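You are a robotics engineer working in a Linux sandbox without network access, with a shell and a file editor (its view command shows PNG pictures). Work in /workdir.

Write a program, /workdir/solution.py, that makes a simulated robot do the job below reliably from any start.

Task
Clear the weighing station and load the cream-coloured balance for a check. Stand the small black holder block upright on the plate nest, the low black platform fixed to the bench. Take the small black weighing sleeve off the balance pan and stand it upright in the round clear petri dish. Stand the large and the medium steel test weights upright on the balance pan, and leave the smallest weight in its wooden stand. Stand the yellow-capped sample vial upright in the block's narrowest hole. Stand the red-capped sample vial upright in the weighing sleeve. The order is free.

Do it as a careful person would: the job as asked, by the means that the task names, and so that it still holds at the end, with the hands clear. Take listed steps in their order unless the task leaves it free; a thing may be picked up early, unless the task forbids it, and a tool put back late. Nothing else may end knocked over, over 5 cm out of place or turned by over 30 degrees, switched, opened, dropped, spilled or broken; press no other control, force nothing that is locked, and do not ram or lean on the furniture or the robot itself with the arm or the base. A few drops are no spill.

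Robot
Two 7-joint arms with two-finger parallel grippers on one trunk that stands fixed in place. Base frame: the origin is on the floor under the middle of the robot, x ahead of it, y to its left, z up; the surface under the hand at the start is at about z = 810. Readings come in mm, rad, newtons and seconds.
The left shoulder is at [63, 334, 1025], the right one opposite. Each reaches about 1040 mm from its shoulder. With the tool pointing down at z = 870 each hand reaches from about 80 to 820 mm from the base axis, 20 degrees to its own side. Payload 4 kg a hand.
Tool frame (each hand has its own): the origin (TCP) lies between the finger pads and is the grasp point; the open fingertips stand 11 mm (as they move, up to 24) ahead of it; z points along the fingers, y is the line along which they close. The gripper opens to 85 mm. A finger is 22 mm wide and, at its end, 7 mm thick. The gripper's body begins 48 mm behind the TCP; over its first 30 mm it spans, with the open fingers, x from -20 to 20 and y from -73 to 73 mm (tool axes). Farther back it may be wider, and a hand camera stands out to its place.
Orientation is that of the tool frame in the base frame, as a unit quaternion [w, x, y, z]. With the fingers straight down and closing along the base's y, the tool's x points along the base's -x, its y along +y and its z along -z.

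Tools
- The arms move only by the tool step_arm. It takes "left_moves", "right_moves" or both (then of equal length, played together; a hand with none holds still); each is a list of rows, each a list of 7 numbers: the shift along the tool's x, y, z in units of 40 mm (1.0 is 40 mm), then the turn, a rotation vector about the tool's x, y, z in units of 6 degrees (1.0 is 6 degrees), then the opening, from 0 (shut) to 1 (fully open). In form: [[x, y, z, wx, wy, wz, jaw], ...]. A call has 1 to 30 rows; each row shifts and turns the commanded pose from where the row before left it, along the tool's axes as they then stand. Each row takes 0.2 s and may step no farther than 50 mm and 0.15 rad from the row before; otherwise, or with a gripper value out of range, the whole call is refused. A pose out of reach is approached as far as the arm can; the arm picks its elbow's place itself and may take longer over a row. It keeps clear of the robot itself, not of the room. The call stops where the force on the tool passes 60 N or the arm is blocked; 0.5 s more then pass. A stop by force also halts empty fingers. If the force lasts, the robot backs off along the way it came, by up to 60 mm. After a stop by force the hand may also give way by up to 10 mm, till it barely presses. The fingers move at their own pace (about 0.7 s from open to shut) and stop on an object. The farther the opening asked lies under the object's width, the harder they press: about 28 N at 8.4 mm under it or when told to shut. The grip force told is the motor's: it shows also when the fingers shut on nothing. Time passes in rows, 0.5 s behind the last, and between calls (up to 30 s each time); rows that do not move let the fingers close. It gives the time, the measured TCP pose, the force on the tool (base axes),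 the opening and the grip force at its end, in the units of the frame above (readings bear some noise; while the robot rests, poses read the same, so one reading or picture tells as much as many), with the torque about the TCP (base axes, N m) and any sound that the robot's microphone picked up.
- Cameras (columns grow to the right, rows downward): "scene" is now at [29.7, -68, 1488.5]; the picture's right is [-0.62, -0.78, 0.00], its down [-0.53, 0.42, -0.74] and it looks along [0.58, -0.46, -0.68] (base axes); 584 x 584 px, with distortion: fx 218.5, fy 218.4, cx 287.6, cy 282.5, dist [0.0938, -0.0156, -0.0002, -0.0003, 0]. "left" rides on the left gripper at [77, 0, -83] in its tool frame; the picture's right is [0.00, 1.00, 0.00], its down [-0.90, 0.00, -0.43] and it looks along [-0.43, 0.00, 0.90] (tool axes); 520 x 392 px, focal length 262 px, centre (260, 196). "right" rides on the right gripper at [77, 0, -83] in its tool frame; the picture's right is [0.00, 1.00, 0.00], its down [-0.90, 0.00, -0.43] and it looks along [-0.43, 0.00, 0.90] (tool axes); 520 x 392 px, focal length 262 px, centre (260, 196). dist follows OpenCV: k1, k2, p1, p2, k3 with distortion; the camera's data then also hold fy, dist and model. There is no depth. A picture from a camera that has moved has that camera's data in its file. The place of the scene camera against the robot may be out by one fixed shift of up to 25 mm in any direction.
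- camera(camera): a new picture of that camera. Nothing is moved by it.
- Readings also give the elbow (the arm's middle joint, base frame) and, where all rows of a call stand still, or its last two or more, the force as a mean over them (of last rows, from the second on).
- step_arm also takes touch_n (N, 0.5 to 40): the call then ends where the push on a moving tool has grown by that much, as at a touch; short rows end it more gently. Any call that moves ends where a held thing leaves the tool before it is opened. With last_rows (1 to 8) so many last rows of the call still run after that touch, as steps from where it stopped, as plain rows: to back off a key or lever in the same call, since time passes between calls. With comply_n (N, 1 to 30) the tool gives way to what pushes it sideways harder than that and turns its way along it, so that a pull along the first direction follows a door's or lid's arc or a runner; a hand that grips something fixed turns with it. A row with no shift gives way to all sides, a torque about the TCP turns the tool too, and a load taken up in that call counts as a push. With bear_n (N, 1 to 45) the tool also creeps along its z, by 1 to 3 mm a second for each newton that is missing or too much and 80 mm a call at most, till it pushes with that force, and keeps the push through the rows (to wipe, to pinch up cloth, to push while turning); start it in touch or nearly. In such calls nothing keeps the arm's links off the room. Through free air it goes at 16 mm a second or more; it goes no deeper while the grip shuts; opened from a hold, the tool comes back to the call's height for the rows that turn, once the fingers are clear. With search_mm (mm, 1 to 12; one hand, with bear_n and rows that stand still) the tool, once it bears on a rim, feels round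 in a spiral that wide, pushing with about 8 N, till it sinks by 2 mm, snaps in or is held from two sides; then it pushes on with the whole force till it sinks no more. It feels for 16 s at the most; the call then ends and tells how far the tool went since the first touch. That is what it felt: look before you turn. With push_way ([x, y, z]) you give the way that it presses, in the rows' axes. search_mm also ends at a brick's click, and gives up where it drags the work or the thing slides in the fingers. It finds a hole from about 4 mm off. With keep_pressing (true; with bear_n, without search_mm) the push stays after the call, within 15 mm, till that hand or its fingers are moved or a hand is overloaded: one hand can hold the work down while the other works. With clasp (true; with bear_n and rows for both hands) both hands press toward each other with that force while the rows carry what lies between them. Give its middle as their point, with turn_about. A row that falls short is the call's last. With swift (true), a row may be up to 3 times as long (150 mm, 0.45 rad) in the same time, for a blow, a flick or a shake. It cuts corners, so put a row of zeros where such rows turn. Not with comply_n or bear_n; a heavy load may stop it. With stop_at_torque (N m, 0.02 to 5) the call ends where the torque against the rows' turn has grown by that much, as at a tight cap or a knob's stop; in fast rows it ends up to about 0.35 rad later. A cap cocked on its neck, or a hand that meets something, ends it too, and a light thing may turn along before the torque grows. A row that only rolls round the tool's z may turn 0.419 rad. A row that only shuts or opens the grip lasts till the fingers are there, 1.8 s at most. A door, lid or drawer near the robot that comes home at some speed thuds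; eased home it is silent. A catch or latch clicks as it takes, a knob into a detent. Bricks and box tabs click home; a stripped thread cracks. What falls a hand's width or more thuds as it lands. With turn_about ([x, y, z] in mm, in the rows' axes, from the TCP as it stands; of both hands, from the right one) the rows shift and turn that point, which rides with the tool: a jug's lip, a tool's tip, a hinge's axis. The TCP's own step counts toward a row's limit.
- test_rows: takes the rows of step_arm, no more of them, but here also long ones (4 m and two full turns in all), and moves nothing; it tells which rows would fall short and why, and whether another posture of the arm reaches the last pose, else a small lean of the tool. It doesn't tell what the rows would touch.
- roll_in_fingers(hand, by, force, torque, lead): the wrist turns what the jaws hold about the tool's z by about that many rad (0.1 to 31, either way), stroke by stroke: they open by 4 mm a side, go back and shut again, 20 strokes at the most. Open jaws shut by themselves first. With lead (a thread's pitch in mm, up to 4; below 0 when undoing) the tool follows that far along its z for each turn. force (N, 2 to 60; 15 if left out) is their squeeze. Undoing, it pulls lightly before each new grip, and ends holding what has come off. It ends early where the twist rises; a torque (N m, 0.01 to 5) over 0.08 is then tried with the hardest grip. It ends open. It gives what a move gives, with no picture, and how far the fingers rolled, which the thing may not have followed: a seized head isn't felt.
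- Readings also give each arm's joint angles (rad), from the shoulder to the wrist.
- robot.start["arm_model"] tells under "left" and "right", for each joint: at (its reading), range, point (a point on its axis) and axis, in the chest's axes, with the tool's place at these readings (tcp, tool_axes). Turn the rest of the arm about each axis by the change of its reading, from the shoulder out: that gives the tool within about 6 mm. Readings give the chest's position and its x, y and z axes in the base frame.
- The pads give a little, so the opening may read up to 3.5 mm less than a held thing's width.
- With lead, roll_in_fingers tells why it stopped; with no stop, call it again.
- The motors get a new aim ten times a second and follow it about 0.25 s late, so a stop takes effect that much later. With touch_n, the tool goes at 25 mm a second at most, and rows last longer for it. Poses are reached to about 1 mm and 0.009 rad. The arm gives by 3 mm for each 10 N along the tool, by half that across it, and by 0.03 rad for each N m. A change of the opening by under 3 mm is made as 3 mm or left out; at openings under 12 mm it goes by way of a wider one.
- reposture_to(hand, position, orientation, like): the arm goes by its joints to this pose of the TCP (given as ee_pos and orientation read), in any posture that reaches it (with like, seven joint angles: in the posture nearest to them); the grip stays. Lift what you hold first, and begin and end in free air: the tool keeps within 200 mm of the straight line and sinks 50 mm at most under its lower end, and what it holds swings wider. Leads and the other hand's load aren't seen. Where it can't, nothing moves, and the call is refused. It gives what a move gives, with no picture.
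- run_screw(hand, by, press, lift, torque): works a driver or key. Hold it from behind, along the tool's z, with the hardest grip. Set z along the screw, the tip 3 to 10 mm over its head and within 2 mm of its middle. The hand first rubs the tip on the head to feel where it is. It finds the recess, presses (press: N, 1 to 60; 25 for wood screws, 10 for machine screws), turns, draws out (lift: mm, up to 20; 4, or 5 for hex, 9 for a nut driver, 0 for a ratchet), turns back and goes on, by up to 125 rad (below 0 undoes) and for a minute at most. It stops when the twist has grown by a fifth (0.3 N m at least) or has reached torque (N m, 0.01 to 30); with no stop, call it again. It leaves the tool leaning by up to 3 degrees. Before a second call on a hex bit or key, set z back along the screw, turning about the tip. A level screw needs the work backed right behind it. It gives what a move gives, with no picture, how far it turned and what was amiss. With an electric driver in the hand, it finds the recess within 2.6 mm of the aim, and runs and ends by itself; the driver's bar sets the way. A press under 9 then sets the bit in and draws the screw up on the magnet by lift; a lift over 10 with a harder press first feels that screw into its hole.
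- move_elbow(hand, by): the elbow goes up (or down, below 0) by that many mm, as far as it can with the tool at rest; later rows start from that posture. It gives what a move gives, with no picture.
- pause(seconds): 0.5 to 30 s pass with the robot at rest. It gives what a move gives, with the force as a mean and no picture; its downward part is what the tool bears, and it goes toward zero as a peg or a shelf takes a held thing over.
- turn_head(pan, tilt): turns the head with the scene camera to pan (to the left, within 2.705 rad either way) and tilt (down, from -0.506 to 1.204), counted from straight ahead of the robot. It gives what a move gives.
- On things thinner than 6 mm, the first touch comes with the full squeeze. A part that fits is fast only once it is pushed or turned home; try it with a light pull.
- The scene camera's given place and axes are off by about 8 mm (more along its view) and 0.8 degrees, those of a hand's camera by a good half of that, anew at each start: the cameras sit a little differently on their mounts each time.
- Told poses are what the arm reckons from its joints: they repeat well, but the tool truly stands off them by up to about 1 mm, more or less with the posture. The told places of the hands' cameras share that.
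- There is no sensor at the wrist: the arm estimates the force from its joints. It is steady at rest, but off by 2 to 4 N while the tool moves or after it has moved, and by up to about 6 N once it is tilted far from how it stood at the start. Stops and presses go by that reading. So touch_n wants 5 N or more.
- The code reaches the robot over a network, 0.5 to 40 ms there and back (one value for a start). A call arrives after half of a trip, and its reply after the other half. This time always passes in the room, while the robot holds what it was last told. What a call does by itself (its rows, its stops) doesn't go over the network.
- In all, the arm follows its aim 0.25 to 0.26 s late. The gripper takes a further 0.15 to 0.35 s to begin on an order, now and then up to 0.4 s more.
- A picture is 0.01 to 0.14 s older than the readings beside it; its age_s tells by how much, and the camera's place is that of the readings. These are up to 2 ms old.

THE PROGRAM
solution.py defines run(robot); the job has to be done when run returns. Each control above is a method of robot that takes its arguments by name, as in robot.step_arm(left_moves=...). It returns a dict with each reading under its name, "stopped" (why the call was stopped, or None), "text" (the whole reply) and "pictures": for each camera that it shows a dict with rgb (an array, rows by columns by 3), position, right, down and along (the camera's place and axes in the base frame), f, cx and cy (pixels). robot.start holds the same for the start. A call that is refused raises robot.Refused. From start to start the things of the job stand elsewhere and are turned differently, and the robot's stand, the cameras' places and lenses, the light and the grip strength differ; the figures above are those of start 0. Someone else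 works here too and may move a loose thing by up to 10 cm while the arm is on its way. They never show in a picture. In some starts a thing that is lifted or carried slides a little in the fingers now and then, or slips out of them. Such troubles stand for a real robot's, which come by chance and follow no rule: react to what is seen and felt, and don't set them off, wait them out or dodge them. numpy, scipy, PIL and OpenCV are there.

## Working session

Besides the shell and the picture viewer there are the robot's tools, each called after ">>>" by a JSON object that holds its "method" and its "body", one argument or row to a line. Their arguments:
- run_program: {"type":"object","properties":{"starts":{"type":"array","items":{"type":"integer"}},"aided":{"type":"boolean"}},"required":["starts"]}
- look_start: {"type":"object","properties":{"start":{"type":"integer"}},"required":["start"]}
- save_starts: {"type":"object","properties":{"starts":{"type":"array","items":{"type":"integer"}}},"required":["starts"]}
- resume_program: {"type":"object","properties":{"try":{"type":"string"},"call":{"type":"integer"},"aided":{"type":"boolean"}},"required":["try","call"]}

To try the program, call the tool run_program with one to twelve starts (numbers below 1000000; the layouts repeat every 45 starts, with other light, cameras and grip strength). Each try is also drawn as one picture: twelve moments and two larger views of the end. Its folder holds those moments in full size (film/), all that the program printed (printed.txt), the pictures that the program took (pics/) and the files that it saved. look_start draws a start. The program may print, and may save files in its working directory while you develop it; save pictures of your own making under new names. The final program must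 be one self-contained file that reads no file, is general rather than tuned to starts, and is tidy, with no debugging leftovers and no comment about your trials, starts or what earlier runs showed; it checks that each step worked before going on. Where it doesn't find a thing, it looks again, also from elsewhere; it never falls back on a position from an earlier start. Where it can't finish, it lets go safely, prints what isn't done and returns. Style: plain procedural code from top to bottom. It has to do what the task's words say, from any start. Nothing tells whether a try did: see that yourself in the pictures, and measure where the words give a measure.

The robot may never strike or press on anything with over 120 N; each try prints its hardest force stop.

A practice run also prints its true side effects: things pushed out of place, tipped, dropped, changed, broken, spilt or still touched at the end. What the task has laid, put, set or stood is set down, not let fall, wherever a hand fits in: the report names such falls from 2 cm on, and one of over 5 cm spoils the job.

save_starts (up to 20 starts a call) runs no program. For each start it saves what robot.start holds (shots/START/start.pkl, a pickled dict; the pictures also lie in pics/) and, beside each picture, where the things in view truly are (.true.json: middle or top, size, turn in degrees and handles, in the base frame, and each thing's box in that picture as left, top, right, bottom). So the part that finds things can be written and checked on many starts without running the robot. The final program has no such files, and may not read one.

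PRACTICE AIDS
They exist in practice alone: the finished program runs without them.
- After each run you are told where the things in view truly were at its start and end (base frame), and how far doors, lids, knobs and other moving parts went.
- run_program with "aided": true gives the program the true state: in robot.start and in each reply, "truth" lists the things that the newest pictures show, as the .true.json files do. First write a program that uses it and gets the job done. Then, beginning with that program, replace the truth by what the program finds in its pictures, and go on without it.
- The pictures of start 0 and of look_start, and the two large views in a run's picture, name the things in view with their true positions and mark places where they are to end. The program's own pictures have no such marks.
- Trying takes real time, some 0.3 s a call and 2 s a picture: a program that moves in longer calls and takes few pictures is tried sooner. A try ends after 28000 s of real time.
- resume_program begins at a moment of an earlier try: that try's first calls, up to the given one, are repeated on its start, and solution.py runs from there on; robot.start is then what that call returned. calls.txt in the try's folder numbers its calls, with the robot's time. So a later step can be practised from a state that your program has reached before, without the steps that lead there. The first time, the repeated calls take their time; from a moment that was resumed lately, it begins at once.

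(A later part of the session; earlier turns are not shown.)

View /tmp/m.png

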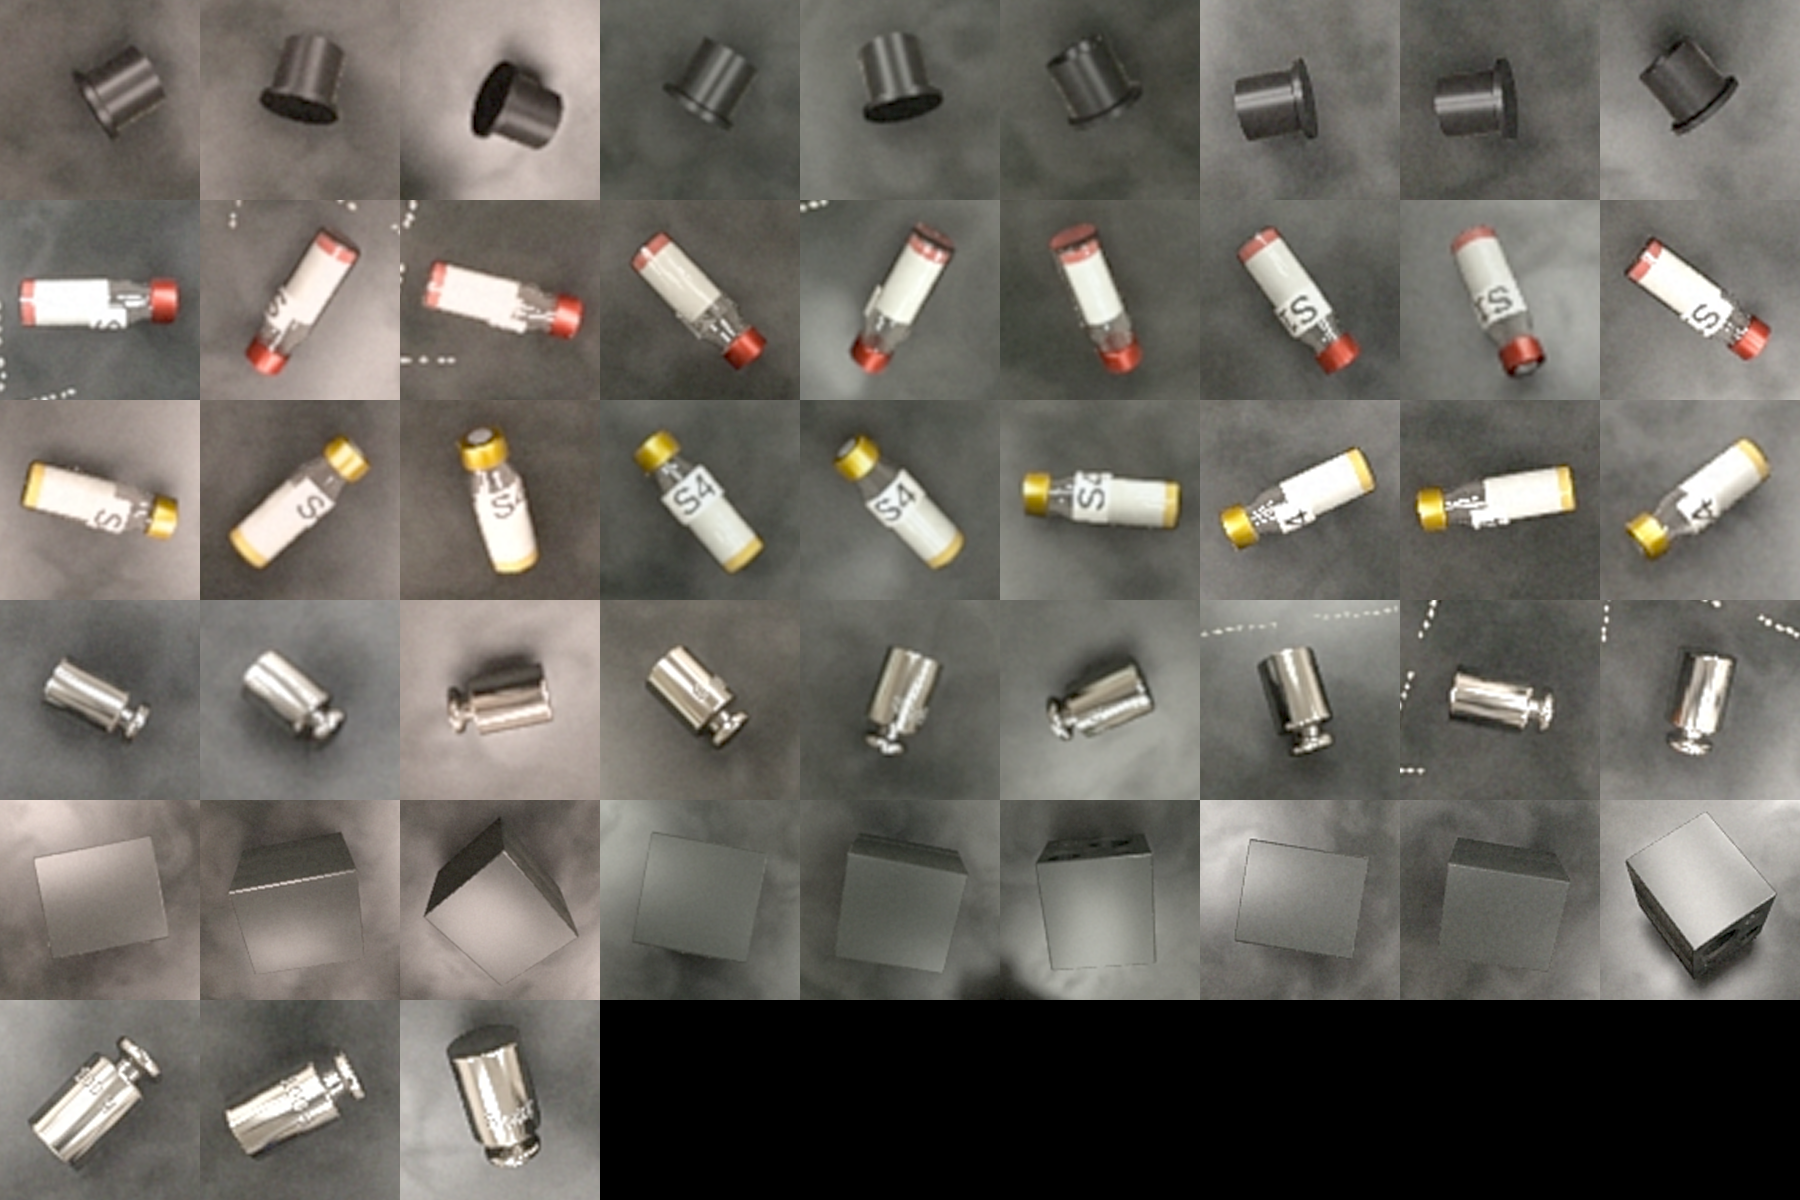

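```bash
cd /workdir; ls; ls src dev runs 2>/dev/null | head -150; wc -l src/*
```

```text
dev
old
pics
runs
shots
solution.py
src
start0
dev:
aid.py
ba.py
base.py
build.sh
crops.py
data.py
exp_base.py
exp_lay.py
explore.py
fing.py
fix.py
geo.py
geofit.py
layouts.py
lg
lying.py
mont.py
off.py
offplan.py
rect.py
wrap.py

runs:
004_start0
005_start0
006_start0
007_start0
008_start1
008_start11
008_start15
008_start23
008_start35
008_start6
009_start2
009_start42
009_start6
010_start1
010_start15
010_start23
010_start6
011_start23
012_start23
013_start23
014_start23
015_start11
015_start23
015_start6

src:
10_head.py
20_room.py
30_plan.py
40_move.py
50_look.py
60_see.py
70_find.py
80_search.py
90_job.py
  114 src/10_head.py
  171 src/20_room.py
  222 src/30_plan.py
  147 src/40_move.py
   67 src/50_look.py
  103 src/60_see.py
  159 src/70_find.py
  165 src/80_search.py
  215 src/90_job.py
 1363 total
```

```bash
cd /workdir; cat src/10_head.py src/20_room.py src/30_plan.py
```

```text
"""Clear the weighing station and load the balance.

Lengths are in mm and angles in degrees. A pose is (x, y, z, heading, tilt) of the TCP in the base
frame: the hand camera stands toward `heading`, and the fingers lean by `tilt` toward that side.
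The bench frame has its origin under the middle of the plate nest and x along the nest's long side.
A loose thing is known by the point `at` on the surface under its middle, by its `turn` and by
whether it is `lying`; the top of a lying thing points toward `turn`.
"""
import cv2
import numpy as np
from scipy.optimize import least_squares
from scipy.spatial.transform import Rotation

SIDE = {"left": 1, "right": -1}
UPPER_ARM, FOREARM, HAND_LENGTH = 420.8, 314.4, 309.5
OPEN = 85.2
HIGH = 1200.0

BENCH_Z, DISH_Z, NEST_Z, BALANCE_Z, PAN_Z = 810.0, 814.0, 839.0, 856.0, 868.0
PAN = np.array([295.5, 463.0])
NARROW_HOLE = np.array([-12.4, 13.3])

# The station's equipment in the bench frame: x from, x to, y from, y to, bottom, top.
FIXTURES = np.array([
    [-160, 700, -700, 582, 0, BENCH_Z],  # bench
    [-57, -19, 436, 470, 0, 821],  # shaker: four feet, rail, body, rack, vials
    [111, 149, 436, 470, 0, 821],
    [-57, -19, 525, 562, 0, 821],
    [111, 149, 525, 562, 0, 821],
    [-39, 131, 451, 461, 0, 821],
    [-39, 131, 459, 542, 0, 905],
    [-27, 101, 449, 537, 898, 930],
    [-21, 95, 455, 531, 898, 951],
    [195, 226, 392, 534, 0, 860],  # balance: front bar, base, pan, tower, display, lugs
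    [224, 366, 395, 531, 0, BALANCE_Z],
    [255.5, 335.5, 431, 495, 0, PAN_Z],
    [362, 530, 392, 535, 0, 1040],
    [385, 530, 388, 538, 0, 1105],
    [378, 402, 372, 555, 0, 872],
    [-64, 64, -43, 43, 0, NEST_Z],  # nest and its corner tabs
    [-70, -55, -47, -33, 0, 845],
    [-70, -55, 33, 47, 0, 845],
    [55, 70, -47, -33, 0, 845],
    [55, 70, 33, 47, 0, 845],
    [-27, 7, 81, 153, 0, 935],  # clamp, its jaws and vial, and the vial's cap on the bench
    [-20, 0, 96, 138, 0, 960],
    [-18, -2, 109, 125, 0, 986],
    [-69, -54, 270, 285, 0, 820],
    [425, 540, -75, 25, 0, 1090],  # plate hotel
    [225, 700, 660, 810, 0, 970],  # barrier posts and belt
    [-620, -268, -132, 68, 0, 900],  # control box
    [-51, 80, -288, -199, 0, 826],  # well plate and tube rack
    [-213, -85, -278, -188, 0, 862],
], float)

# The clamp's hoses, the shaker's lead and the balance's cord: a radius and points along them.
CABLES = [
    (10, [(-17, 155, 853), (-17, 185, 853), (0, 212, 846), (45, 240, 833), (90, 270, 820), (108, 283, 813)]),
    (7, [(108, 283, 815), (102, 340, 820), (112, 370, 830), (148, 430, 874), (152, 464, 880), (133, 467, 878)]),
    (10, [(445, 369, 815), (505, 380, 1075)]),
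]

# Radius and height of each loose thing, its width in the fingers, and how far over its foot they
# end: as a rule, and where room is short.
SHAPES = {
    "dish": dict(radius=44.0, height=14.0),
    "block": dict(radius=33.0, height=53.0, width=51.0, grips=(25.0, 36.0)),
    "red vial": dict(radius=7.5, height=46.0, width=15.0, grips=(26.0, 17.0)),
    "yellow vial": dict(radius=7.5, height=46.0, width=15.0, grips=(31.0, 17.0)),
    "large weight": dict(radius=11.0, height=39.0, width=22.0, grips=(8.0, 15.0)),
    "medium weight": dict(radius=9.0, height=30.0, width=18.0, grips=(6.0, 12.0)),
    "sleeve": dict(radius=12.5, height=22.0, width=19.5, grips=(7.0, 12.0)),
}
BLOCK_HALF = np.array([23.0, 25.5])

# What each thing is to stand in, how far its floor lies over its foot, and how deep it is.
HOLDERS = {"sleeve": ("dish", 4.0, 0.0), "red vial": ("sleeve", 3.0, 19.0), "yellow vial": ("block", 25.0, 28.0)}

state = {}


def wrap(angle, period=360.0):
    return (angle + period / 2) % period - period / 2


def unit(vectors):
    return vectors / np.maximum(np.linalg.norm(vectors, axis=-1, keepdims=True), 1e-9)


def apart(first, second):
    """Level distance between points."""
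    return np.linalg.norm(np.asarray(first)[..., :2] - np.asarray(second)[..., :2], axis=-1)


def turned(points, angle):
    """Points (x, y, ...) turned about the vertical."""
    points = np.array(points, float)
    c, s = np.cos(np.radians(angle)), np.sin(np.radians(angle))
    points[..., :2] = points[..., :2] @ np.array([[c, s], [-s, c]])
    return points


def from_bench(points):
    points = turned(points, state["bench"][2])
    points[..., :2] += state["bench"][:2]
    return points


def to_bench(points):
    points = np.array(points, float)
    points[..., :2] -= state["bench"][:2]
    return turned(points, -state["bench"][2])


# ---------------------------------------------------------------- the arm and the room around it

def axes_of(heading, tilt):
    h, t = np.broadcast_arrays(np.radians(heading), np.radians(tilt))
    x = np.stack([np.cos(t) * np.cos(h), np.cos(t) * np.sin(h), np.sin(t)], -1)
    z = np.stack([np.sin(t) * np.cos(h), np.sin(t) * np.sin(h), -np.cos(t)], -1)
    return np.stack([x, np.cross(z, x), z], -1)


def shoulder(hand):
    return np.array([60.0, 330.0 * SIDE[hand], 1025.0])


def bearing(hand, points):
    offset = np.asarray(points)[..., :2] - shoulder(hand)[:2]
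    return np.degrees(np.arctan2(offset[..., 1], offset[..., 0]))


def unwound(hand, poses):
    """The same poses with the heading that the wrist reaches without passing its stop."""
    poses = np.array(poses, float)
    poses[..., 3] = bearing(hand, poses) + wrap(poses[..., 3] - bearing(hand, poses))
    return poses


def angle_about(axis, start, end):
    return np.arctan2((np.cross(start, end) * axis).sum(-1), (start * end).sum(-1))


def posture(hand, poses):
    """Elbow, wrist and joint angles of the arm that holds these poses with its elbow up."""
    axes = axes_of(poses[..., 3], poses[..., 4])
    tool = axes[..., 2]
    wrist = poses[..., :3] - HAND_LENGTH * tool
    line = wrist - shoulder(hand)
    span = np.clip(np.linalg.norm(line, axis=-1, keepdims=True), 120, UPPER_ARM + FOREARM - 0.1)
    line = unit(line)
    up = unit([0, 0, 1] - line * line[..., 2:])
    along = (UPPER_ARM ** 2 - FOREARM ** 2 + span ** 2) / (2 * span)
    upper = along * line + np.sqrt(UPPER_ARM ** 2 - along ** 2) * up
    elbow = shoulder(hand) + upper
    fore, hinge = unit(wrist - elbow), np.cross(up, line)
    bend = unit(np.cross(fore, tool))
    side = SIDE[hand]
    joints = np.stack([-side * np.radians(bearing(hand, wrist)),
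                       angle_about(hinge, np.array([0, 0, 1.0]), unit(upper)),
                       np.zeros(line.shape[:-1]),
                       angle_about(hinge, unit(upper), fore),
                       side * angle_about(fore, hinge, bend),
                       angle_about(bend, fore, tool),
                       side * angle_about(tool, bend, -axes[..., 1])], -1)
    return elbow, wrist, joints


def strain(hand, poses):
    """0 for an easy posture, 1 at the end of what the arm can do."""
    _, wrist, joints = posture(hand, poses)
    span = np.linalg.norm(wrist - shoulder(hand), axis=-1)
    roll, bend, spin = np.abs(np.moveaxis(joints[..., 4:], -1, 0))
    spin = np.where(roll < 2, spin, np.radians(abs(poses[..., 3] - bearing(hand, poses))) + 1.5)
    return np.max([0 * span, (span - 640) / 92, (380 - span) / 95, (260 - apart(poses, shoulder(hand))) / 90,
                   (0.3 - joints[..., 1]) / 0.25,
                   (0.5 - bend) / 0.55, (bend - 1.7) / 0.25, (roll - 1.2) / 2.1, (spin - 1.6) / 1.1,
                   abs(poses[..., 3] - bearing(hand, poses)) / 40 - 3,
                   (-SIDE[hand] * bearing(hand, wrist) - 55) / 30,
                   (SIDE[hand] * bearing(hand, wrist) - 100) / 30], axis=0)


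def fingertip(gap):
    return np.sqrt(57.4 ** 2 - (gap / 2 - 5.6) ** 2) - 32.9


def hand_balls(gap):
    """Balls (x, y, z, radius) in the tool frame that cover the hand."""
    y, tip = gap / 2, fingertip(gap)
    pivot = np.array([0, y + 25.5, tip - 51, 8])
    knuckle = np.array([0, 55 + gap / 12, -63 - gap / 3.6, 9])
    quarter = np.array([[7.5, y + 3.3, tip - 3.5, 3.5], [7, y + 4, tip - 13, 4.2], [6, y + 5.5, tip - 26, 5.5],
                        [6, y + 9, tip - 40, 8], [12, y / 2 + 9, tip / 2 - 62, 9], [0, 20, -76, 22],
                        pivot, knuckle, (pivot + knuckle) / 2])
    half = np.vstack([quarter, quarter[:5] * [-1, 1, 1, 1], [[62, 22, -158, 28], [-36, 10, -103, 22]]])
    middle = [[83, 0, -97, 26], [50, 0, -100, 24], [0, 0, -103, 42], [0, 0, -140, 40], [0, 0, -180, 40],
              [0, 0, -220, 44], [0, 0, -262, 50], [0, 0, -HAND_LENGTH, 58]]
    return np.vstack([half, half * [1, -1, 1, 1], middle])


def corners_of(name, thing):
    """Points around both ends of a loose thing."""
    radius, height = SHAPES[name]["radius"], SHAPES[name]["height"]
    points = np.array([turned([radius, 0, z], angle) for z in (0, height) for angle in range(0, 360, 45)])
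    if name == "block":
        points[:, :2] = np.clip(1.1 * points[:, :2], -BLOCK_HALF, BLOCK_HALF)
    if thing["lying"]:
        points = points[:, ::-1] + [-height / 2, 0, radius]
    return thing["at"] + turned(points, thing["turn"])


def fixed_solids():
    """Rows of (x, y, half x, half y, bottom, top, ring, rounding) in the bench frame."""
    rows = [[(x0 + x1) / 2, (y0 + y1) / 2, (x1 - x0) / 2, (y1 - y0) / 2, bottom, top, 0, 0]
            for x0, x1, y0, y1, bottom, top in FIXTURES]
    for radius, points in CABLES:
        for start, end in zip(points, points[1:]):
            for x, y, z in np.linspace(start, end, 2 + int(apart(start, end) / 11))[1:]:
                rows.append([x, y, 0, 0, z - 45, z + radius, 0, radius])
    return np.array(rows)


FIXED_SOLIDS = fixed_solids()


def loose_solids(skip=None):
    rows = []
    for name, thing in state["things"].items():
        if name != skip:
            radius, height = SHAPES[name]["radius"], SHAPES[name]["height"]
            if thing["lying"]:
                radius, height = np.hypot(radius, height / 2), 2 * radius
            ring, rounding = (radius - 1, 1.0) if name == "dish" else (0.0, radius)
            rows.append([*to_bench(thing["at"])[:2], 0, 0, 0, thing["at"][2] + height, ring, rounding])
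    return np.reshape(rows, (-1, 8))


def distance_to(solids, points, far=100.0):
    """How far the points are from the nearest solid, up to `far`."""
    points = to_bench(points).astype(np.float32)
    least = np.full(points.shape[:-1], far, np.float32)
    x, y, z = (points[..., i].copy() for i in range(3))
    low, high = points.reshape(-1, 3).min(0) - far, points.reshape(-1, 3).max(0) + far
    half = solids[:, 2:4] + solids[:, 6:].sum(1, keepdims=True)
    near = (solids[:, :2] + half > low[:2]).all(1) & (solids[:, :2] - half < high[:2]).all(1) & (solids[:, 5] > low[2])
    for cx, cy, hx, hy, bottom, top, ring, rounding in solids[near].tolist():
        aside = np.sqrt(np.maximum(abs(x - cx) - hx, 0) ** 2 + np.maximum(abs(y - cy) - hy, 0) ** 2)
        aside = np.maximum(abs(aside - ring) - rounding, 0)
        least = np.minimum(least, np.sqrt(aside ** 2 + np.maximum(np.maximum(z - top, bottom - z), 0) ** 2))
    return least


def clearance(hand, poses, gap, skip=None, load=None):
    """Least free distance around the hand, the arm and the `load`, a set of points in the tool frame."""
    solids, balls = np.vstack([FIXED_SOLIDS, loose_solids(skip)]), hand_balls(gap)
    if load is not None:
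        balls = np.vstack([balls, np.column_stack([load, np.zeros(len(load))])])
    centres = poses[:, None, :3] + balls[:, :3] @ axes_of(poses[:, 3], poses[:, 4]).swapaxes(1, 2)
    column = np.where(centres[..., 2] < 1150, apart(centres, shoulder(hand)) - 70, np.inf)
    least = (np.minimum(distance_to(solids, centres), column) - balls[:, 3]).min(1)
    elbow, wrist, _ = posture(hand, poses)
    forearm = elbow[:, None] + np.linspace(0, 0.85, 6)[:, None] * (wrist - elbow)[:, None]
    return np.minimum(least, distance_to(solids, forearm).min(1) - 65)


def surface_under(points):
    """The points moved onto the surface below them; their z is nan where no loose thing can rest."""
    points = np.column_stack([points[:, :2], np.full(len(points), BENCH_Z)])
    x, y = to_bench(points).T[:2]
    for x0, x1, y0, y1, bottom, top in FIXTURES:
        points[(x > x0 + 2) & (x < x1 - 2) & (y > y0 + 2) & (y < y1 - 2) & (points[:, 2] < top) & (bottom == 0), 2] = top
    points[~np.isin(points[:, 2], [BENCH_Z, NEST_Z, BALANCE_Z, PAN_Z]), 2] = np.nan
    if "dish" in state["things"]:
        points[apart(points, state["things"]["dish"]["at"]) < 38, 2] = DISH_Z
    return points


def shifted(pose, up=0.0, back=0.0):
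    pose = np.array(pose, float)
    pose[..., 2] += up
    pose[..., 0] -= back * np.cos(np.radians(pose[..., 3]))
    pose[..., 1] -= back * np.sin(np.radians(pose[..., 3]))
    return pose


# ---------------------------------------------------------------- choosing grips and paths

TILTS = (-30, -22, -10, 0, 10, 22, 30, 38, 46, 54, 62, 70, 78)
FINGER_LENGTH, FINGER_HALF, CORNER = 24.0, 11.0, 4.5


def poses_holding(hand, point, headings, tilt, hold):
    """Poses that bring `hold`, a point in the tool frame, to the given point; without headings, from all sides."""
    headings = bearing(hand, point) + np.arange(-150, 151, 10.0) if headings is None else np.asarray(headings, float)
    at = point - axes_of(headings, tilt) @ hold
    return unwound(hand, np.concatenate([at, np.stack([headings, np.full_like(headings, tilt)], -1)], -1))


def standing_grips(name, thing, cramped):
    """Ways to hold a standing thing; where room is short, also off its middle or at another height."""
    usual, other = SHAPES[name]["grips"]
    headings = thing["turn"] + np.arange(0, 360, 90.0) if name == "block" else None
    grips = []
    for tilt in TILTS:
        s, c = np.sin(np.radians(tilt)), np.cos(np.radians(tilt))
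        middle = FINGER_LENGTH / 2 * s
        by_corner = np.sign(tilt) * (FINGER_LENGTH * abs(s) + FINGER_HALF * c - CORNER)
        variants = [(middle, usual, 0.0)]
        for height, extra in ((usual, 0.0), (other, 0.5)) if cramped else ():
            if name == "block":
                variants += [(middle + aside, height, extra + abs(aside) / 15) for aside in (-12, 0, 12) if aside or extra]
                continue
            variants += [(middle, height, extra)] if extra else []
            if tilt and height + 2 * FINGER_HALF * abs(s) - CORNER * abs(s) / c < 0.62 * SHAPES[name]["height"]:
                variants += [(by_corner, height, extra + 1.6), ((middle + by_corner) / 2, height, extra + 0.6)]
        for ahead, height, extra in variants:
            hold = axes_of(0, tilt).T @ [ahead, 0, -height - FINGER_LENGTH * c - FINGER_HALF * abs(s)]
            cost = min(((tilt - 34) / 35) ** 2 if "vial" in name else ((tilt - 25) / 45) ** 2, 2) + extra
            grips.append(dict(headings=headings, tilt=tilt, hold=hold, place_tilt=tilt, place_hold=hold,
                              lying=False, cost=cost, final="vial" not in name or not extra))
    return grips


def lying_grips(name, thing):
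    """Ways to hold a lying thing: from its top's side to stand it up, else to lay it where there is room."""
    radius, height = SHAPES[name]["radius"], SHAPES[name]["height"]
    grips = []
    for way in (1, -1):
        for lean in (-46, -30, -15, 0, 14, 22, 30, 38, 46, 54, 62, 70):
            tilt, upright = -way * lean, lean >= 22
            axes = axes_of(0, tilt)
            along = FINGER_HALF * axes[0, 0] - 0.28 * height if upright else 0
            tool = np.array([way * along, 0, 2.5 + FINGER_HALF * abs(axes[2, 0])]) - FINGER_LENGTH * axes[:, 2]
            hold, foot = -axes.T @ tool, axes.T @ ([-way * height / 2, 0, radius] - tool)
            grips.append(dict(headings=np.array([thing["turn"] + 90 - 90 * way]), tilt=tilt, hold=hold,
                              place_tilt=tilt + 90 * way * upright, place_hold=foot if upright else hold,
                              lying=not upright, cost=0 if upright else 5, final=False))
    return grips


def best_poses(hand, name, groups, gap):
    """From each group of poses around the thing, the one with most ease and room, and its cost."""
    poses = np.vstack(groups)
    hard = np.maximum(strain(hand, poses), strain(hand, shifted(poses, up=30)))
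    costs, within = np.where(hard < 1, 2.5 * hard ** 3, np.inf), np.flatnonzero(hard < 1)
    for up, weight in ((0, 0), (6, 4), (35, 2)):
        if len(within):
            room = clearance(hand, shifted(poses[within], up), gap, name)
            costs[within] += weight * (np.clip(1 - room / 8, 0, 1) + np.clip(1 - room / 16, 0, 1) ** 2)
            costs[within[room < 1.5]] = np.inf
            within = within[room >= 1.5]
    costs += 0.1 * ((poses[:, 3] - bearing(hand, poses)) / 60) ** 2
    for failed in state["failed"]:
        if failed["hand"] == hand:
            costs += 2 * ((apart(poses, failed["pose"]) < 40) & (abs(poses[:, 3:] - failed["pose"][3:]).max(1) < 15))
    best, first = [], 0
    for group in groups:
        i = first + costs[first:first + len(group)].argmin()
        best.append((poses[i], costs[i]))
        first += len(group)
    return best


def picks(name, thing, cramped=False):
    """The grips that can be had on a thing, the cheapest first."""
    grips = lying_grips(name, thing) if thing["lying"] else standing_grips(name, thing, cramped)
    gap, found = SHAPES[name]["width"] + (9 if cramped else 14), []
    for hand in SIDE:
        groups = [poses_holding(hand, thing["at"], grip["headings"], grip["tilt"], grip["hold"]) for grip in grips]
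        for grip, (pose, cost) in zip(grips, best_poses(hand, name, groups, gap)):
            if np.isfinite(cost):
                found.append(dict(grip, hand=hand, pick=pose, gap=gap, cost=grip["cost"] + cost))
    return sorted(found, key=lambda grip: grip["cost"])


def best_place(name, grips, targets):
    """The cheapest plan that sets the thing down on one of the targets with one of the grips."""
    best = dict(cost=np.inf)
    for hand in SIDE:
        own = [grip for grip in grips if grip["hand"] == hand]
        for target in targets if own else []:
            groups = [poses_holding(hand, target, None, grip["place_tilt"], grip["place_hold"]) for grip in own]
            for grip, (pose, cost) in zip(own, best_poses(hand, name, groups, own[0]["gap"])):
                if grip["cost"] + cost < best["cost"]:
                    best = dict(grip, cost=grip["cost"] + cost, place=pose, target=target)
    return best


def seat(name):
    """Where the thing's foot belongs in its holder, as the holder stands now."""
    holder, floor, _ = HOLDERS[name]
    stand = state["things"][holder]
    return stand["at"] + turned(np.r_[NARROW_HOLE * (holder == "block"), floor], stand["turn"])


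def in_place(name):
    things = state["things"]
    if name not in things or things[name]["lying"]:
        return False
    at = things[name]["at"]
    if name in HOLDERS:
        return in_place(HOLDERS[name][0]) and apart(at, seat(name)) < (31 if name == "sleeve" else 5) and abs(at[2] - seat(name)[2]) < 5
    if name == "block":
        return at[2] == NEST_Z and (abs(to_bench(at)[:2]) < [30, 14]).all()
    return name == "dish" or at[2] == PAN_Z and (abs(to_bench(at)[:2] - PAN) < [30, 22]).all()


def targets(name):
    """Free places where the thing is to end."""
    if name in HOLDERS and not in_place(HOLDERS[name][0]):
        return [from_bench([0, 0, NEST_Z + 25])]
    if "vial" in name:
        return [seat(name)]
    if name == "sleeve":
        spots = seat(name) + [[0, 0, 0]]
    elif name == "block":
        spots = from_bench([[0, 0, NEST_Z]])
    else:
        crowded = any(thing["at"][2] == PAN_Z for other, thing in state["things"].items() if other != name)
        spots = from_bench([[*(PAN + (x, y)), PAN_Z] for x in ((-19, 19) if crowded else (17,)) for y in (-10, 10)])
    return list(spots[distance_to(loose_solids(name), spots) > SHAPES[name]["radius"] + 4])


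def free_spots(name, near):
    """Places on the bench where the thing can stand well clear of everything, the nearest first."""
    x, y = np.meshgrid(np.arange(-100, 400, 50.0), np.arange(-130, 550, 50.0))
    spots = surface_under(from_bench(np.column_stack([x.ravel(), y.ravel()])))
    spots = spots[(spots[:, 2] == BENCH_Z) & (apart(spots, near) > 30)]
    spots = spots[distance_to(np.vstack([FIXED_SOLIDS[1:], loose_solids(name)]), spots) > SHAPES[name]["radius"] + 45]
    return spots[apart(spots, near).argsort()]


def plan_carry(name):
    """The best way to bring a thing to its place: in one go, or first to a spot on the bench."""
    thing, goals = state["things"][name], targets(name)
    ready = name not in HOLDERS or in_place(HOLDERS[name][0])
    for cramped in (False, True):
        grips = picks(name, thing, cramped)
        best = best_place(name, [grip for grip in grips if grip["final"] and ready], goals)
        if best["cost"] < 3.5:
            return best
    few = [grip for hand in SIDE for grip in [grip for grip in grips if grip["hand"] == hand][:8]]
    for spot in free_spots(name, thing["at"]) if few and goals else []:
        detour = 2.5 + apart(spot, thing["at"]) / 300
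        if grips[0]["cost"] + detour > best["cost"]:
            break
        first = best_place(name, few, [spot])
        if first["cost"] + detour < best["cost"]:
            turn = thing["turn"] + first["place"][3] - first["pick"][3]
            second = best_place(name, picks(name, dict(at=spot, turn=turn, lying=False)), goals)
            if first["cost"] + detour + second["cost"] < best["cost"]:
                best = dict(first, cost=first["cost"] + detour + second["cost"], final=False)
    return best


def next_carry():
    """The thing to move next and its plan: first what lies or is hard to reach, then what is easiest."""
    things, choices = state["things"], []
    for name in [name for name in things if not in_place(name) and state["tries"][name] < 9]:
        urgent = things[name]["lying"] or min(apart(things[name]["at"], shoulder(hand)) for hand in SIDE) > 990
        waits = name in HOLDERS and not in_place(HOLDERS[name][0])
        waits |= "weight" in name and "sleeve" in things and things["sleeve"]["at"][2] == PAN_Z
        if urgent or not waits:
            plan = plan_carry(name)
            if np.isfinite(plan["cost"]):
                choices.append((plan["cost"] - 20 * urgent + 2 * state["tries"][name], name, plan))
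    return min(choices, key=lambda choice: choice[0])[1:] if choices else (None, None)


def between(start, end, step, turn):
    change = np.abs(end - start)
    count = int(np.ceil(max(np.linalg.norm(change[:3]) / step, (change[3] + change[4]) / turn, 1)))
    return np.linspace(start, end, count + 1)[1:]


def route(hand, start, goal, gap, load=None):
    """Corner poses of a low, free path that rises, crosses over the loose things and comes down."""
    ends = np.array([start, goal])
    hang = FINGER_LENGTH if load is None else -(axes_of(ends[:, 3], ends[:, 4]) @ load.T)[:, 2].min()
    floor = BENCH_Z + SHAPES["block"]["height"] + 14 + hang
    rng, options = np.random.default_rng(0), []
    for height in np.arange(floor, HIGH + 30, 20):
        options.append([np.r_[end[:2], max(end[2], height), end[3:]] for end in ends])
    for i in range(600):
        first, last = (np.r_[end[:2], max(end[2], rng.uniform(floor - 25, floor + 120)), end[3:]] for end in ends)
        via = first + (last - first) * rng.uniform(0.1, 0.9) + rng.normal(0, [130, 130, 0, 25, 12 * (load is None)])
        via[2] = rng.uniform(floor, HIGH + 20)
        options.append([shifted(first, back=i % 2 * rng.uniform(-30, 50)), via, shifted(last, back=i % 2 * rng.uniform(-30, 50))])

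    def length(corners):
        steps = np.diff([start, *corners, goal], axis=0) * [1, 1, 1 if load is None else 3, 1, 1]
        return np.linalg.norm(steps, axis=1).sum() + 80 * len(corners)

    at_ends, options = clearance(hand, ends, gap, load=load), sorted(options, key=length)
    for limit, margin in ((0.8, 22), (0.97, 14), (1.05, 8)):
        for corners in options:
            path = np.array([start, *corners, goal])
            poses = np.vstack([between(a, b, 15, 6) for a, b in zip(path, path[1:])])
            away = apart(poses[:, None], ends) + abs(poses[:, None, 3:] - ends[:, 3:]).sum(-1)
            if (strain(hand, poses) > np.maximum(limit, (strain(hand, ends) + 0.08 - away / 1500).max(1))).any():
                continue
            needed = np.minimum(margin, (np.minimum(0.8 * at_ends, 8) - 0.3 + 0.12 * away).min(1))
            if (clearance(hand, poses, gap, load=load) >= needed).all():
                return [pose for pose, before in zip(path[1:], path) if np.abs(pose - before).max() > 0.01]
    return None
```

```bash
cd /workdir; cat src/40_move.py src/50_look.py src/60_see.py
```

```text
# ---------------------------------------------------------------- moving

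def tool_frame(hand):
    w, x, y, z = state["reading"][hand + "_orientation"]
    return np.array(state["reading"][hand + "_ee_pos"]), Rotation.from_quat([x, y, z, w]).as_matrix()


def pose_now(hand):
    at, axes = tool_frame(hand)
    heading = np.degrees(np.arctan2(axes[0, 1], -axes[1, 1]))
    heading = state["heading"][hand] + wrap(heading - state["heading"][hand])
    return np.r_[at, heading, np.degrees(np.arctan2(axes[2, 0], -axes[2, 2]))]


def finger_gap(hand):
    return state["reading"][hand + "_finger_gap"]


def load_of(hand):
    """Points around what the hand holds, in the tool frame, or None."""
    return state["held"]["load"] if state["held"] and state["held"]["hand"] == hand else None


def play(hand, rows, **options):
    for first in range(0, len(rows), 30):
        chunk = [[float(value) for value in (*row, state["gap"][hand] / OPEN)] for row in rows[first:first + 30]]
        state["reading"] = state["robot"].step_arm(**{hand + "_moves": chunk}, **options)
        if state["reading"]["stopped"]:
            return False
    return True


def move(hand, pose, step=36.0, rest=0, **options):
    """Go straight to the pose; True if the hand got there."""
    at, axes = tool_frame(hand)
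    rows = []
    for point in between(pose_now(hand), pose, step, 7.0):
        ahead = axes_of(point[3], point[4])
        spin = np.degrees(Rotation.from_matrix(axes.T @ ahead).as_rotvec())
        rows.append(np.r_[axes.T @ (point[:3] - at) / 40, spin / 6])
        at, axes = point[:3], ahead
    went = play(hand, rows + [np.zeros(6)] * rest, **options)
    state["heading"][hand] = pose[3] if went else pose_now(hand)[3]
    return went and np.abs(pose_now(hand) - pose).max() < 7


def move_exactly(hand, pose):
    went = move(hand, pose, step=15, rest=2)
    for _ in range(3):
        if went and apart(pose_now(hand), pose) > 0.35:
            went = move(hand, pose, rest=2)
    return went


def set_fingers(hand, gap):
    if gap != state["gap"][hand]:
        state["gap"][hand] = gap
        play(hand, [np.zeros(6)] * 4)


def still_held(hand):
    """Whether the fingers, once they have had time to shut further, are still kept apart by the load."""
    if state["reading"]["stopped"]:
        play(hand, [np.zeros(6)] * 4)
    return finger_gap(hand) > 5


def wound_up(hand):
    joints = np.array(state["reading"][hand + "_joint angles"])
    plain = posture(hand, pose_now(hand))[2]
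    return abs(joints - plain)[[0, 2]].max() > 1.2 or plain[5] > 0.5 and abs(joints - plain)[[4, 6]].max() > 1.6


def straighten_arm(hand):
    """Bring an arm that stands high above the room back to its plain elbow-up posture."""
    pose = pose_now(hand)
    x, y, z, w = Rotation.from_matrix(axes_of(pose[3], pose[4])).as_quat()
    try:
        state["reading"] = state["robot"].reposture_to(hand=hand, position=pose[:3].tolist(), orientation=[w, x, y, z],
                                                       like=posture(hand, pose)[2].tolist())
    except state["robot"].Refused:
        pass


def raise_elbow(hand):
    sunk = posture(hand, pose_now(hand))[0][2] - state["reading"][hand + "_elbow"][2]
    if sunk > 30:
        try:
            state["reading"] = state["robot"].move_elbow(hand=hand, by=float(sunk))
        except state["robot"].Refused:
            pass


def follow(hand, goal):
    corners = route(hand, pose_now(hand), goal, finger_gap(hand), load_of(hand))
    for pose in corners or []:
        if not move(hand, pose):
            return False
        raise_elbow(hand)
    return corners is not None


def high_pose(hand, direction, radius=500.0, tilt=10.0):
    return np.r_[shoulder(hand)[:2] + turned([radius, 0], direction), HIGH, direction, tilt]


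def swing(hand, goal):
    """Go round the shoulder, above everything in the room."""
    start = bearing(hand, pose_now(hand))
    arc = bearing(hand, goal) - start
    for share in np.linspace(0, 1, 2 + int(abs(arc) / 50))[1:-1]:
        move(hand, high_pose(hand, start + share * arc), step=45)
    return move(hand, goal, step=45)


def rise_high(hand):
    for _ in range(4):
        pose = pose_now(hand)
        if pose[2] > HIGH - 15 or follow(hand, high_pose(hand, bearing(hand, pose))):
            return True
        move(hand, shifted(pose_now(hand), up=40), step=10)
    return False


def park(hand):
    if not state["parked"][hand] and rise_high(hand):
        swing(hand, high_pose(hand, 75.0 * SIDE[hand]))
        if wound_up(hand):
            straighten_arm(hand)
        state["parked"][hand] = True


def travel(hand, goal):
    """Take a hand to a pose by a free path, with the other arm out of the way."""
    park("left" if hand == "right" else "right")
    if state["parked"][hand]:
        state["parked"][hand] = False
        swing(hand, high_pose(hand, bearing(hand, goal)))
    loaded = load_of(hand) is not None
    if (loaded or not wound_up(hand)) and follow(hand, goal):
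        return True
    if loaded and not still_held(hand) or not rise_high(hand):
        return False
    straighten_arm(hand)
    return follow(hand, goal)


# ---------------------------------------------------------------- taking pictures

PITCH = np.radians(25.5)
MOUNT_AT = np.array([77.0, 0.0, -83.5])
MOUNT_AXES = np.array([[0, 1, 0], [-np.cos(PITCH), 0, -np.sin(PITCH)], [-np.sin(PITCH), 0, np.cos(PITCH)]]).T


def view_of(hand, picture):
    """A hand camera's picture, with the place of the resting tool when it was taken."""
    at, axes = tool_frame(hand)
    view = dict(hand=hand, rgb=np.asarray(picture["rgb"]), f=picture["f"], centre=np.array([picture["cx"], picture["cy"]]),
                at=at, axes=axes, gap=finger_gap(hand), load=load_of(hand))
    if view["gap"] > OPEN - 0.6 and len(state["finger views"][hand]) < 20:
        state["finger views"][hand].append(view)
    return view


def look(hand):
    state["reading"] = state["robot"].pause(seconds=0.5)
    return view_of(hand, state["robot"].camera(camera=hand)["pictures"][hand])


def hidden(eyes, points):
    """Whether tall equipment stands between the eyes and the points."""
    start = to_bench(points)
    ray = to_bench(eyes) - start
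    ray = np.where(abs(ray) < 1e-6, 1e-6, ray)
    blocked = np.zeros(ray.shape[:-1], bool)
    for x0, x1, y0, y1, bottom, top in FIXTURES[(FIXTURES[:, 5] > 855) & (FIXTURES[:, 2] < 600)]:
        low, high = ([x0 + 2, y0 + 2, bottom] - start) / ray, ([x1 - 2, y1 - 2, top - 3] - start) / ray
        blocked |= np.maximum(np.minimum(low, high).max(-1), 0) < np.minimum(np.maximum(low, high).min(-1), 1)
    return blocked


def viewpoint(point, distance, earlier=()):
    """A hand and a pose from which the camera sees the point well, and not as the `earlier` views did."""
    best = (np.inf, None, None)
    for hand in SIDE:
        swivel, tilt, far = (a.ravel() for a in np.meshgrid(np.arange(-105, 106, 15.0), np.arange(-15, 76, 7.5), [1, 1.25, 1.6]))
        heading = bearing(hand, point) + swivel
        axes = axes_of(heading, tilt)
        eyes = point - distance * far[:, None] * (axes @ MOUNT_AXES @ unit(np.array([0, -0.1, 1])))
        poses = unwound(hand, np.column_stack([eyes - axes @ MOUNT_AT, heading, tilt]))
        hard = strain(hand, poses)
        cost = (hard / 0.7) ** 2 + ((tilt - 22) / 35) ** 2 + (swivel / 100) ** 2 + 2 * (far - 1)
        cost += 0.8 * state["parked"][hand] + 100 * (hard > 0.85) + 100 * (poses[:, 2] < 905)
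        cost += 100 * (clearance(hand, poses, OPEN) < 25)
        for offset in ([0, 0, 0], [7, 7, 0], [7, -7, 0], [-7, 7, 0], [-7, -7, 0]):
            cost += 3 * hidden(eyes, point + offset)
        for view in earlier:
            cost += 3 * (np.linalg.norm(unit(eyes - point) - unit(camera_of(view)[0] - point), axis=1) < 0.35)
        if cost.min() < best[0]:
            best = (cost.min(), hand, poses[cost.argmin()])
    return best[1:] if best[0] < 100 else (None, None)


def look_at(point, distance, count=1, earlier=()):
    """Up to `count` views of a point, each from another side."""
    views = []
    for _ in range(count):
        hand, pose = viewpoint(np.asarray(point, float), distance, [*earlier, *views])
        if hand and travel(hand, pose):
            set_fingers(hand, OPEN)
            views.append(look(hand))
    return views


# ---------------------------------------------------------------- the cameras

# The fingers' edges are rounded, which makes the camera seem to sit off its place by this much.
EDGE_OFFSET = np.array([-0.2, 0.0, 1.0, 0.28, 0.0, 0.0])


def mounted(shift):
    """Place and axes of a hand camera in the tool frame, for a small error of its mount."""
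    return MOUNT_AT + MOUNT_AXES @ shift[:3], MOUNT_AXES @ Rotation.from_rotvec(np.radians(shift[3:])).as_matrix()


def camera_of(view):
    at, axes = mounted(state["mount"][view["hand"]])
    return view["at"] + view["axes"] @ at, view["axes"] @ axes


def pixels(view, eye, axes, points):
    seen = (points - eye) @ axes
    return view["centre"] + view["f"] * seen[..., :2] / np.maximum(seen[..., 2:], 1)


def sample(image, uv):
    uv = np.asarray(uv, np.float32)
    return cv2.remap(image, uv[..., 0], uv[..., 1], cv2.INTER_LINEAR)


def finger_edges():
    """Points on the edges of the open fingers, the edges' directions and the sign of their contrast."""
    y, tip, rows = OPEN / 2, 9.5, []
    edges = [((11, y + 1.3, tip - 6), (11, y + 1.3, tip - 35), 16, 1),
             ((11, y + 6.46, tip - 8), (11, y + 6.46, tip - 35), 16, -1),
             ((11, y + 2.3, tip - 3), (11, y + 5.5, tip - 3), 5, 0),
             ((11, y + 2.3, tip - 37), (11, y + 5.5, tip - 37), 5, 1),
             ((-11, y, tip - 6), (-11, y, tip - 33), 12, -1),
             ((6, y, tip), (-6, y, tip), 6, -1)]
    for side in (-1, 1):
        for start, end, count, sign in edges:
            points = np.linspace(start, end, count) * [1, side, 1]
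            rows += [[*point, *unit(points[-1] - points[0]), sign * side] for point in points]
    rows = np.array(rows)
    return rows[:, :3], rows[:, 3:6], rows[:, 6]


def calibrate(hand):
    """Find how the camera sits on its mount from the open fingers in its pictures."""
    views = state["finger views"][hand]
    grey = cv2.GaussianBlur(np.mean([view["rgb"].mean(2) for view in views], 0).astype(np.float32), (0, 0), 0.7)
    points, tangents, signs = finger_edges()

    def seen(shift, offset=0.0):
        return pixels(views[0], *mounted(shift), points + offset)

    def normals(shift):
        return unit(seen(shift, tangents) - seen(shift))[:, ::-1] * [1, -1]

    shift = np.zeros(6)
    grid = np.mgrid[-11:12, -11:12, -16:17:1.5].reshape(3, -1).T
    uv, soft = seen(shift, -(grid @ MOUNT_AXES.T)[:, None]), cv2.GaussianBlur(np.log(grey + 10), (0, 0), 1.2)
    slope = sample(soft, uv + normals(shift)) - sample(soft, uv - normals(shift))
    shift[:3] = grid[np.tanh(slope * signs / 0.08).sum(1).argmax()]
    for reach in (3, 2, 1.5):
        offsets, normal = np.arange(-reach, reach + 0.01, 0.1), normals(shift)
        uv = seen(shift)[:, None] + normal[:, None] * offsets[:, None]
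        rise = sample(grey, uv + 0.7 * normal[:, None]) - sample(grey, uv - 0.7 * normal[:, None])
        rise = cv2.GaussianBlur(np.where(signs[:, None] == 0, abs(rise), rise * signs[:, None]), (0, 0), 3, sigmaY=0.01)
        peak = rise.argmax(1)
        found = uv[np.arange(len(uv)), peak]
        weight = np.clip(rise.max(1) / 20, 0, 1) * (peak > 0) * (peak < len(offsets) - 1)
        shift = least_squares(lambda s: np.r_[weight * ((seen(s) - found) * normal).sum(1), 0.3 * s[3:]],
                              shift, loss="cauchy", f_scale=0.3).x
    state["mount"][hand] = shift + EDGE_OFFSET


def open_area(view):
    """1 where the picture shows the room, 0 where it shows the fingers or what they hold."""
    if "open" not in view:
        eye, axes = mounted(state["mount"][view["hand"]])
        y, tip = view["gap"] / 2, fingertip(view["gap"])
        parts = [((-11.5, 11.5), (y - 0.5, y + 7.5), (tip - 0.5, tip - 40)),
                 ((-12, 12), (y + 5, y + 13), (tip - 20, tip - 40)),
                 ((-15, 15), (y - 2, y + 20), (tip - 38, tip - 60)),
                 ((-15, 15), (y + 10, y + 33), (tip - 46, tip - 70)),
                 ((-20, 20), (0, 40), (-42, -75))]
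        bodies = [np.array(np.meshgrid(*part)).reshape(3, -1).T * [1, side, 1] for part in parts for side in (-1, 1)]
        if view["load"] is not None:
            bodies.append(view["load"] + 0.15 * (view["load"] - view["load"].mean(0)))
        area = np.ones(view["rgb"].shape[:2], np.float32)
        for body in bodies:
            cv2.fillConvexPoly(area, cv2.convexHull(np.round(pixels(view, eye, axes, body)).astype(np.int32)), 0)
        area[:2], area[-2:], area[:, :2], area[:, -2:] = 0, 0, 0, 0
        view["open"] = area
    return view["open"]


def layers_of(view):
    """Brightness, redness and yellowness, all as logarithms, so that light and colour cast matter little."""
    if "layers" not in view:
        red, green, blue = np.moveaxis(np.log(view["rgb"].astype(np.float32) + 25), 2, 0)
        view["layers"] = np.dstack([np.log(view["rgb"].mean(2, dtype=np.float32) + 10),
                                    red - 1.3 * green + 0.3 * blue, 1.5 * green - blue - 0.5 * red])
    return view["layers"]
```

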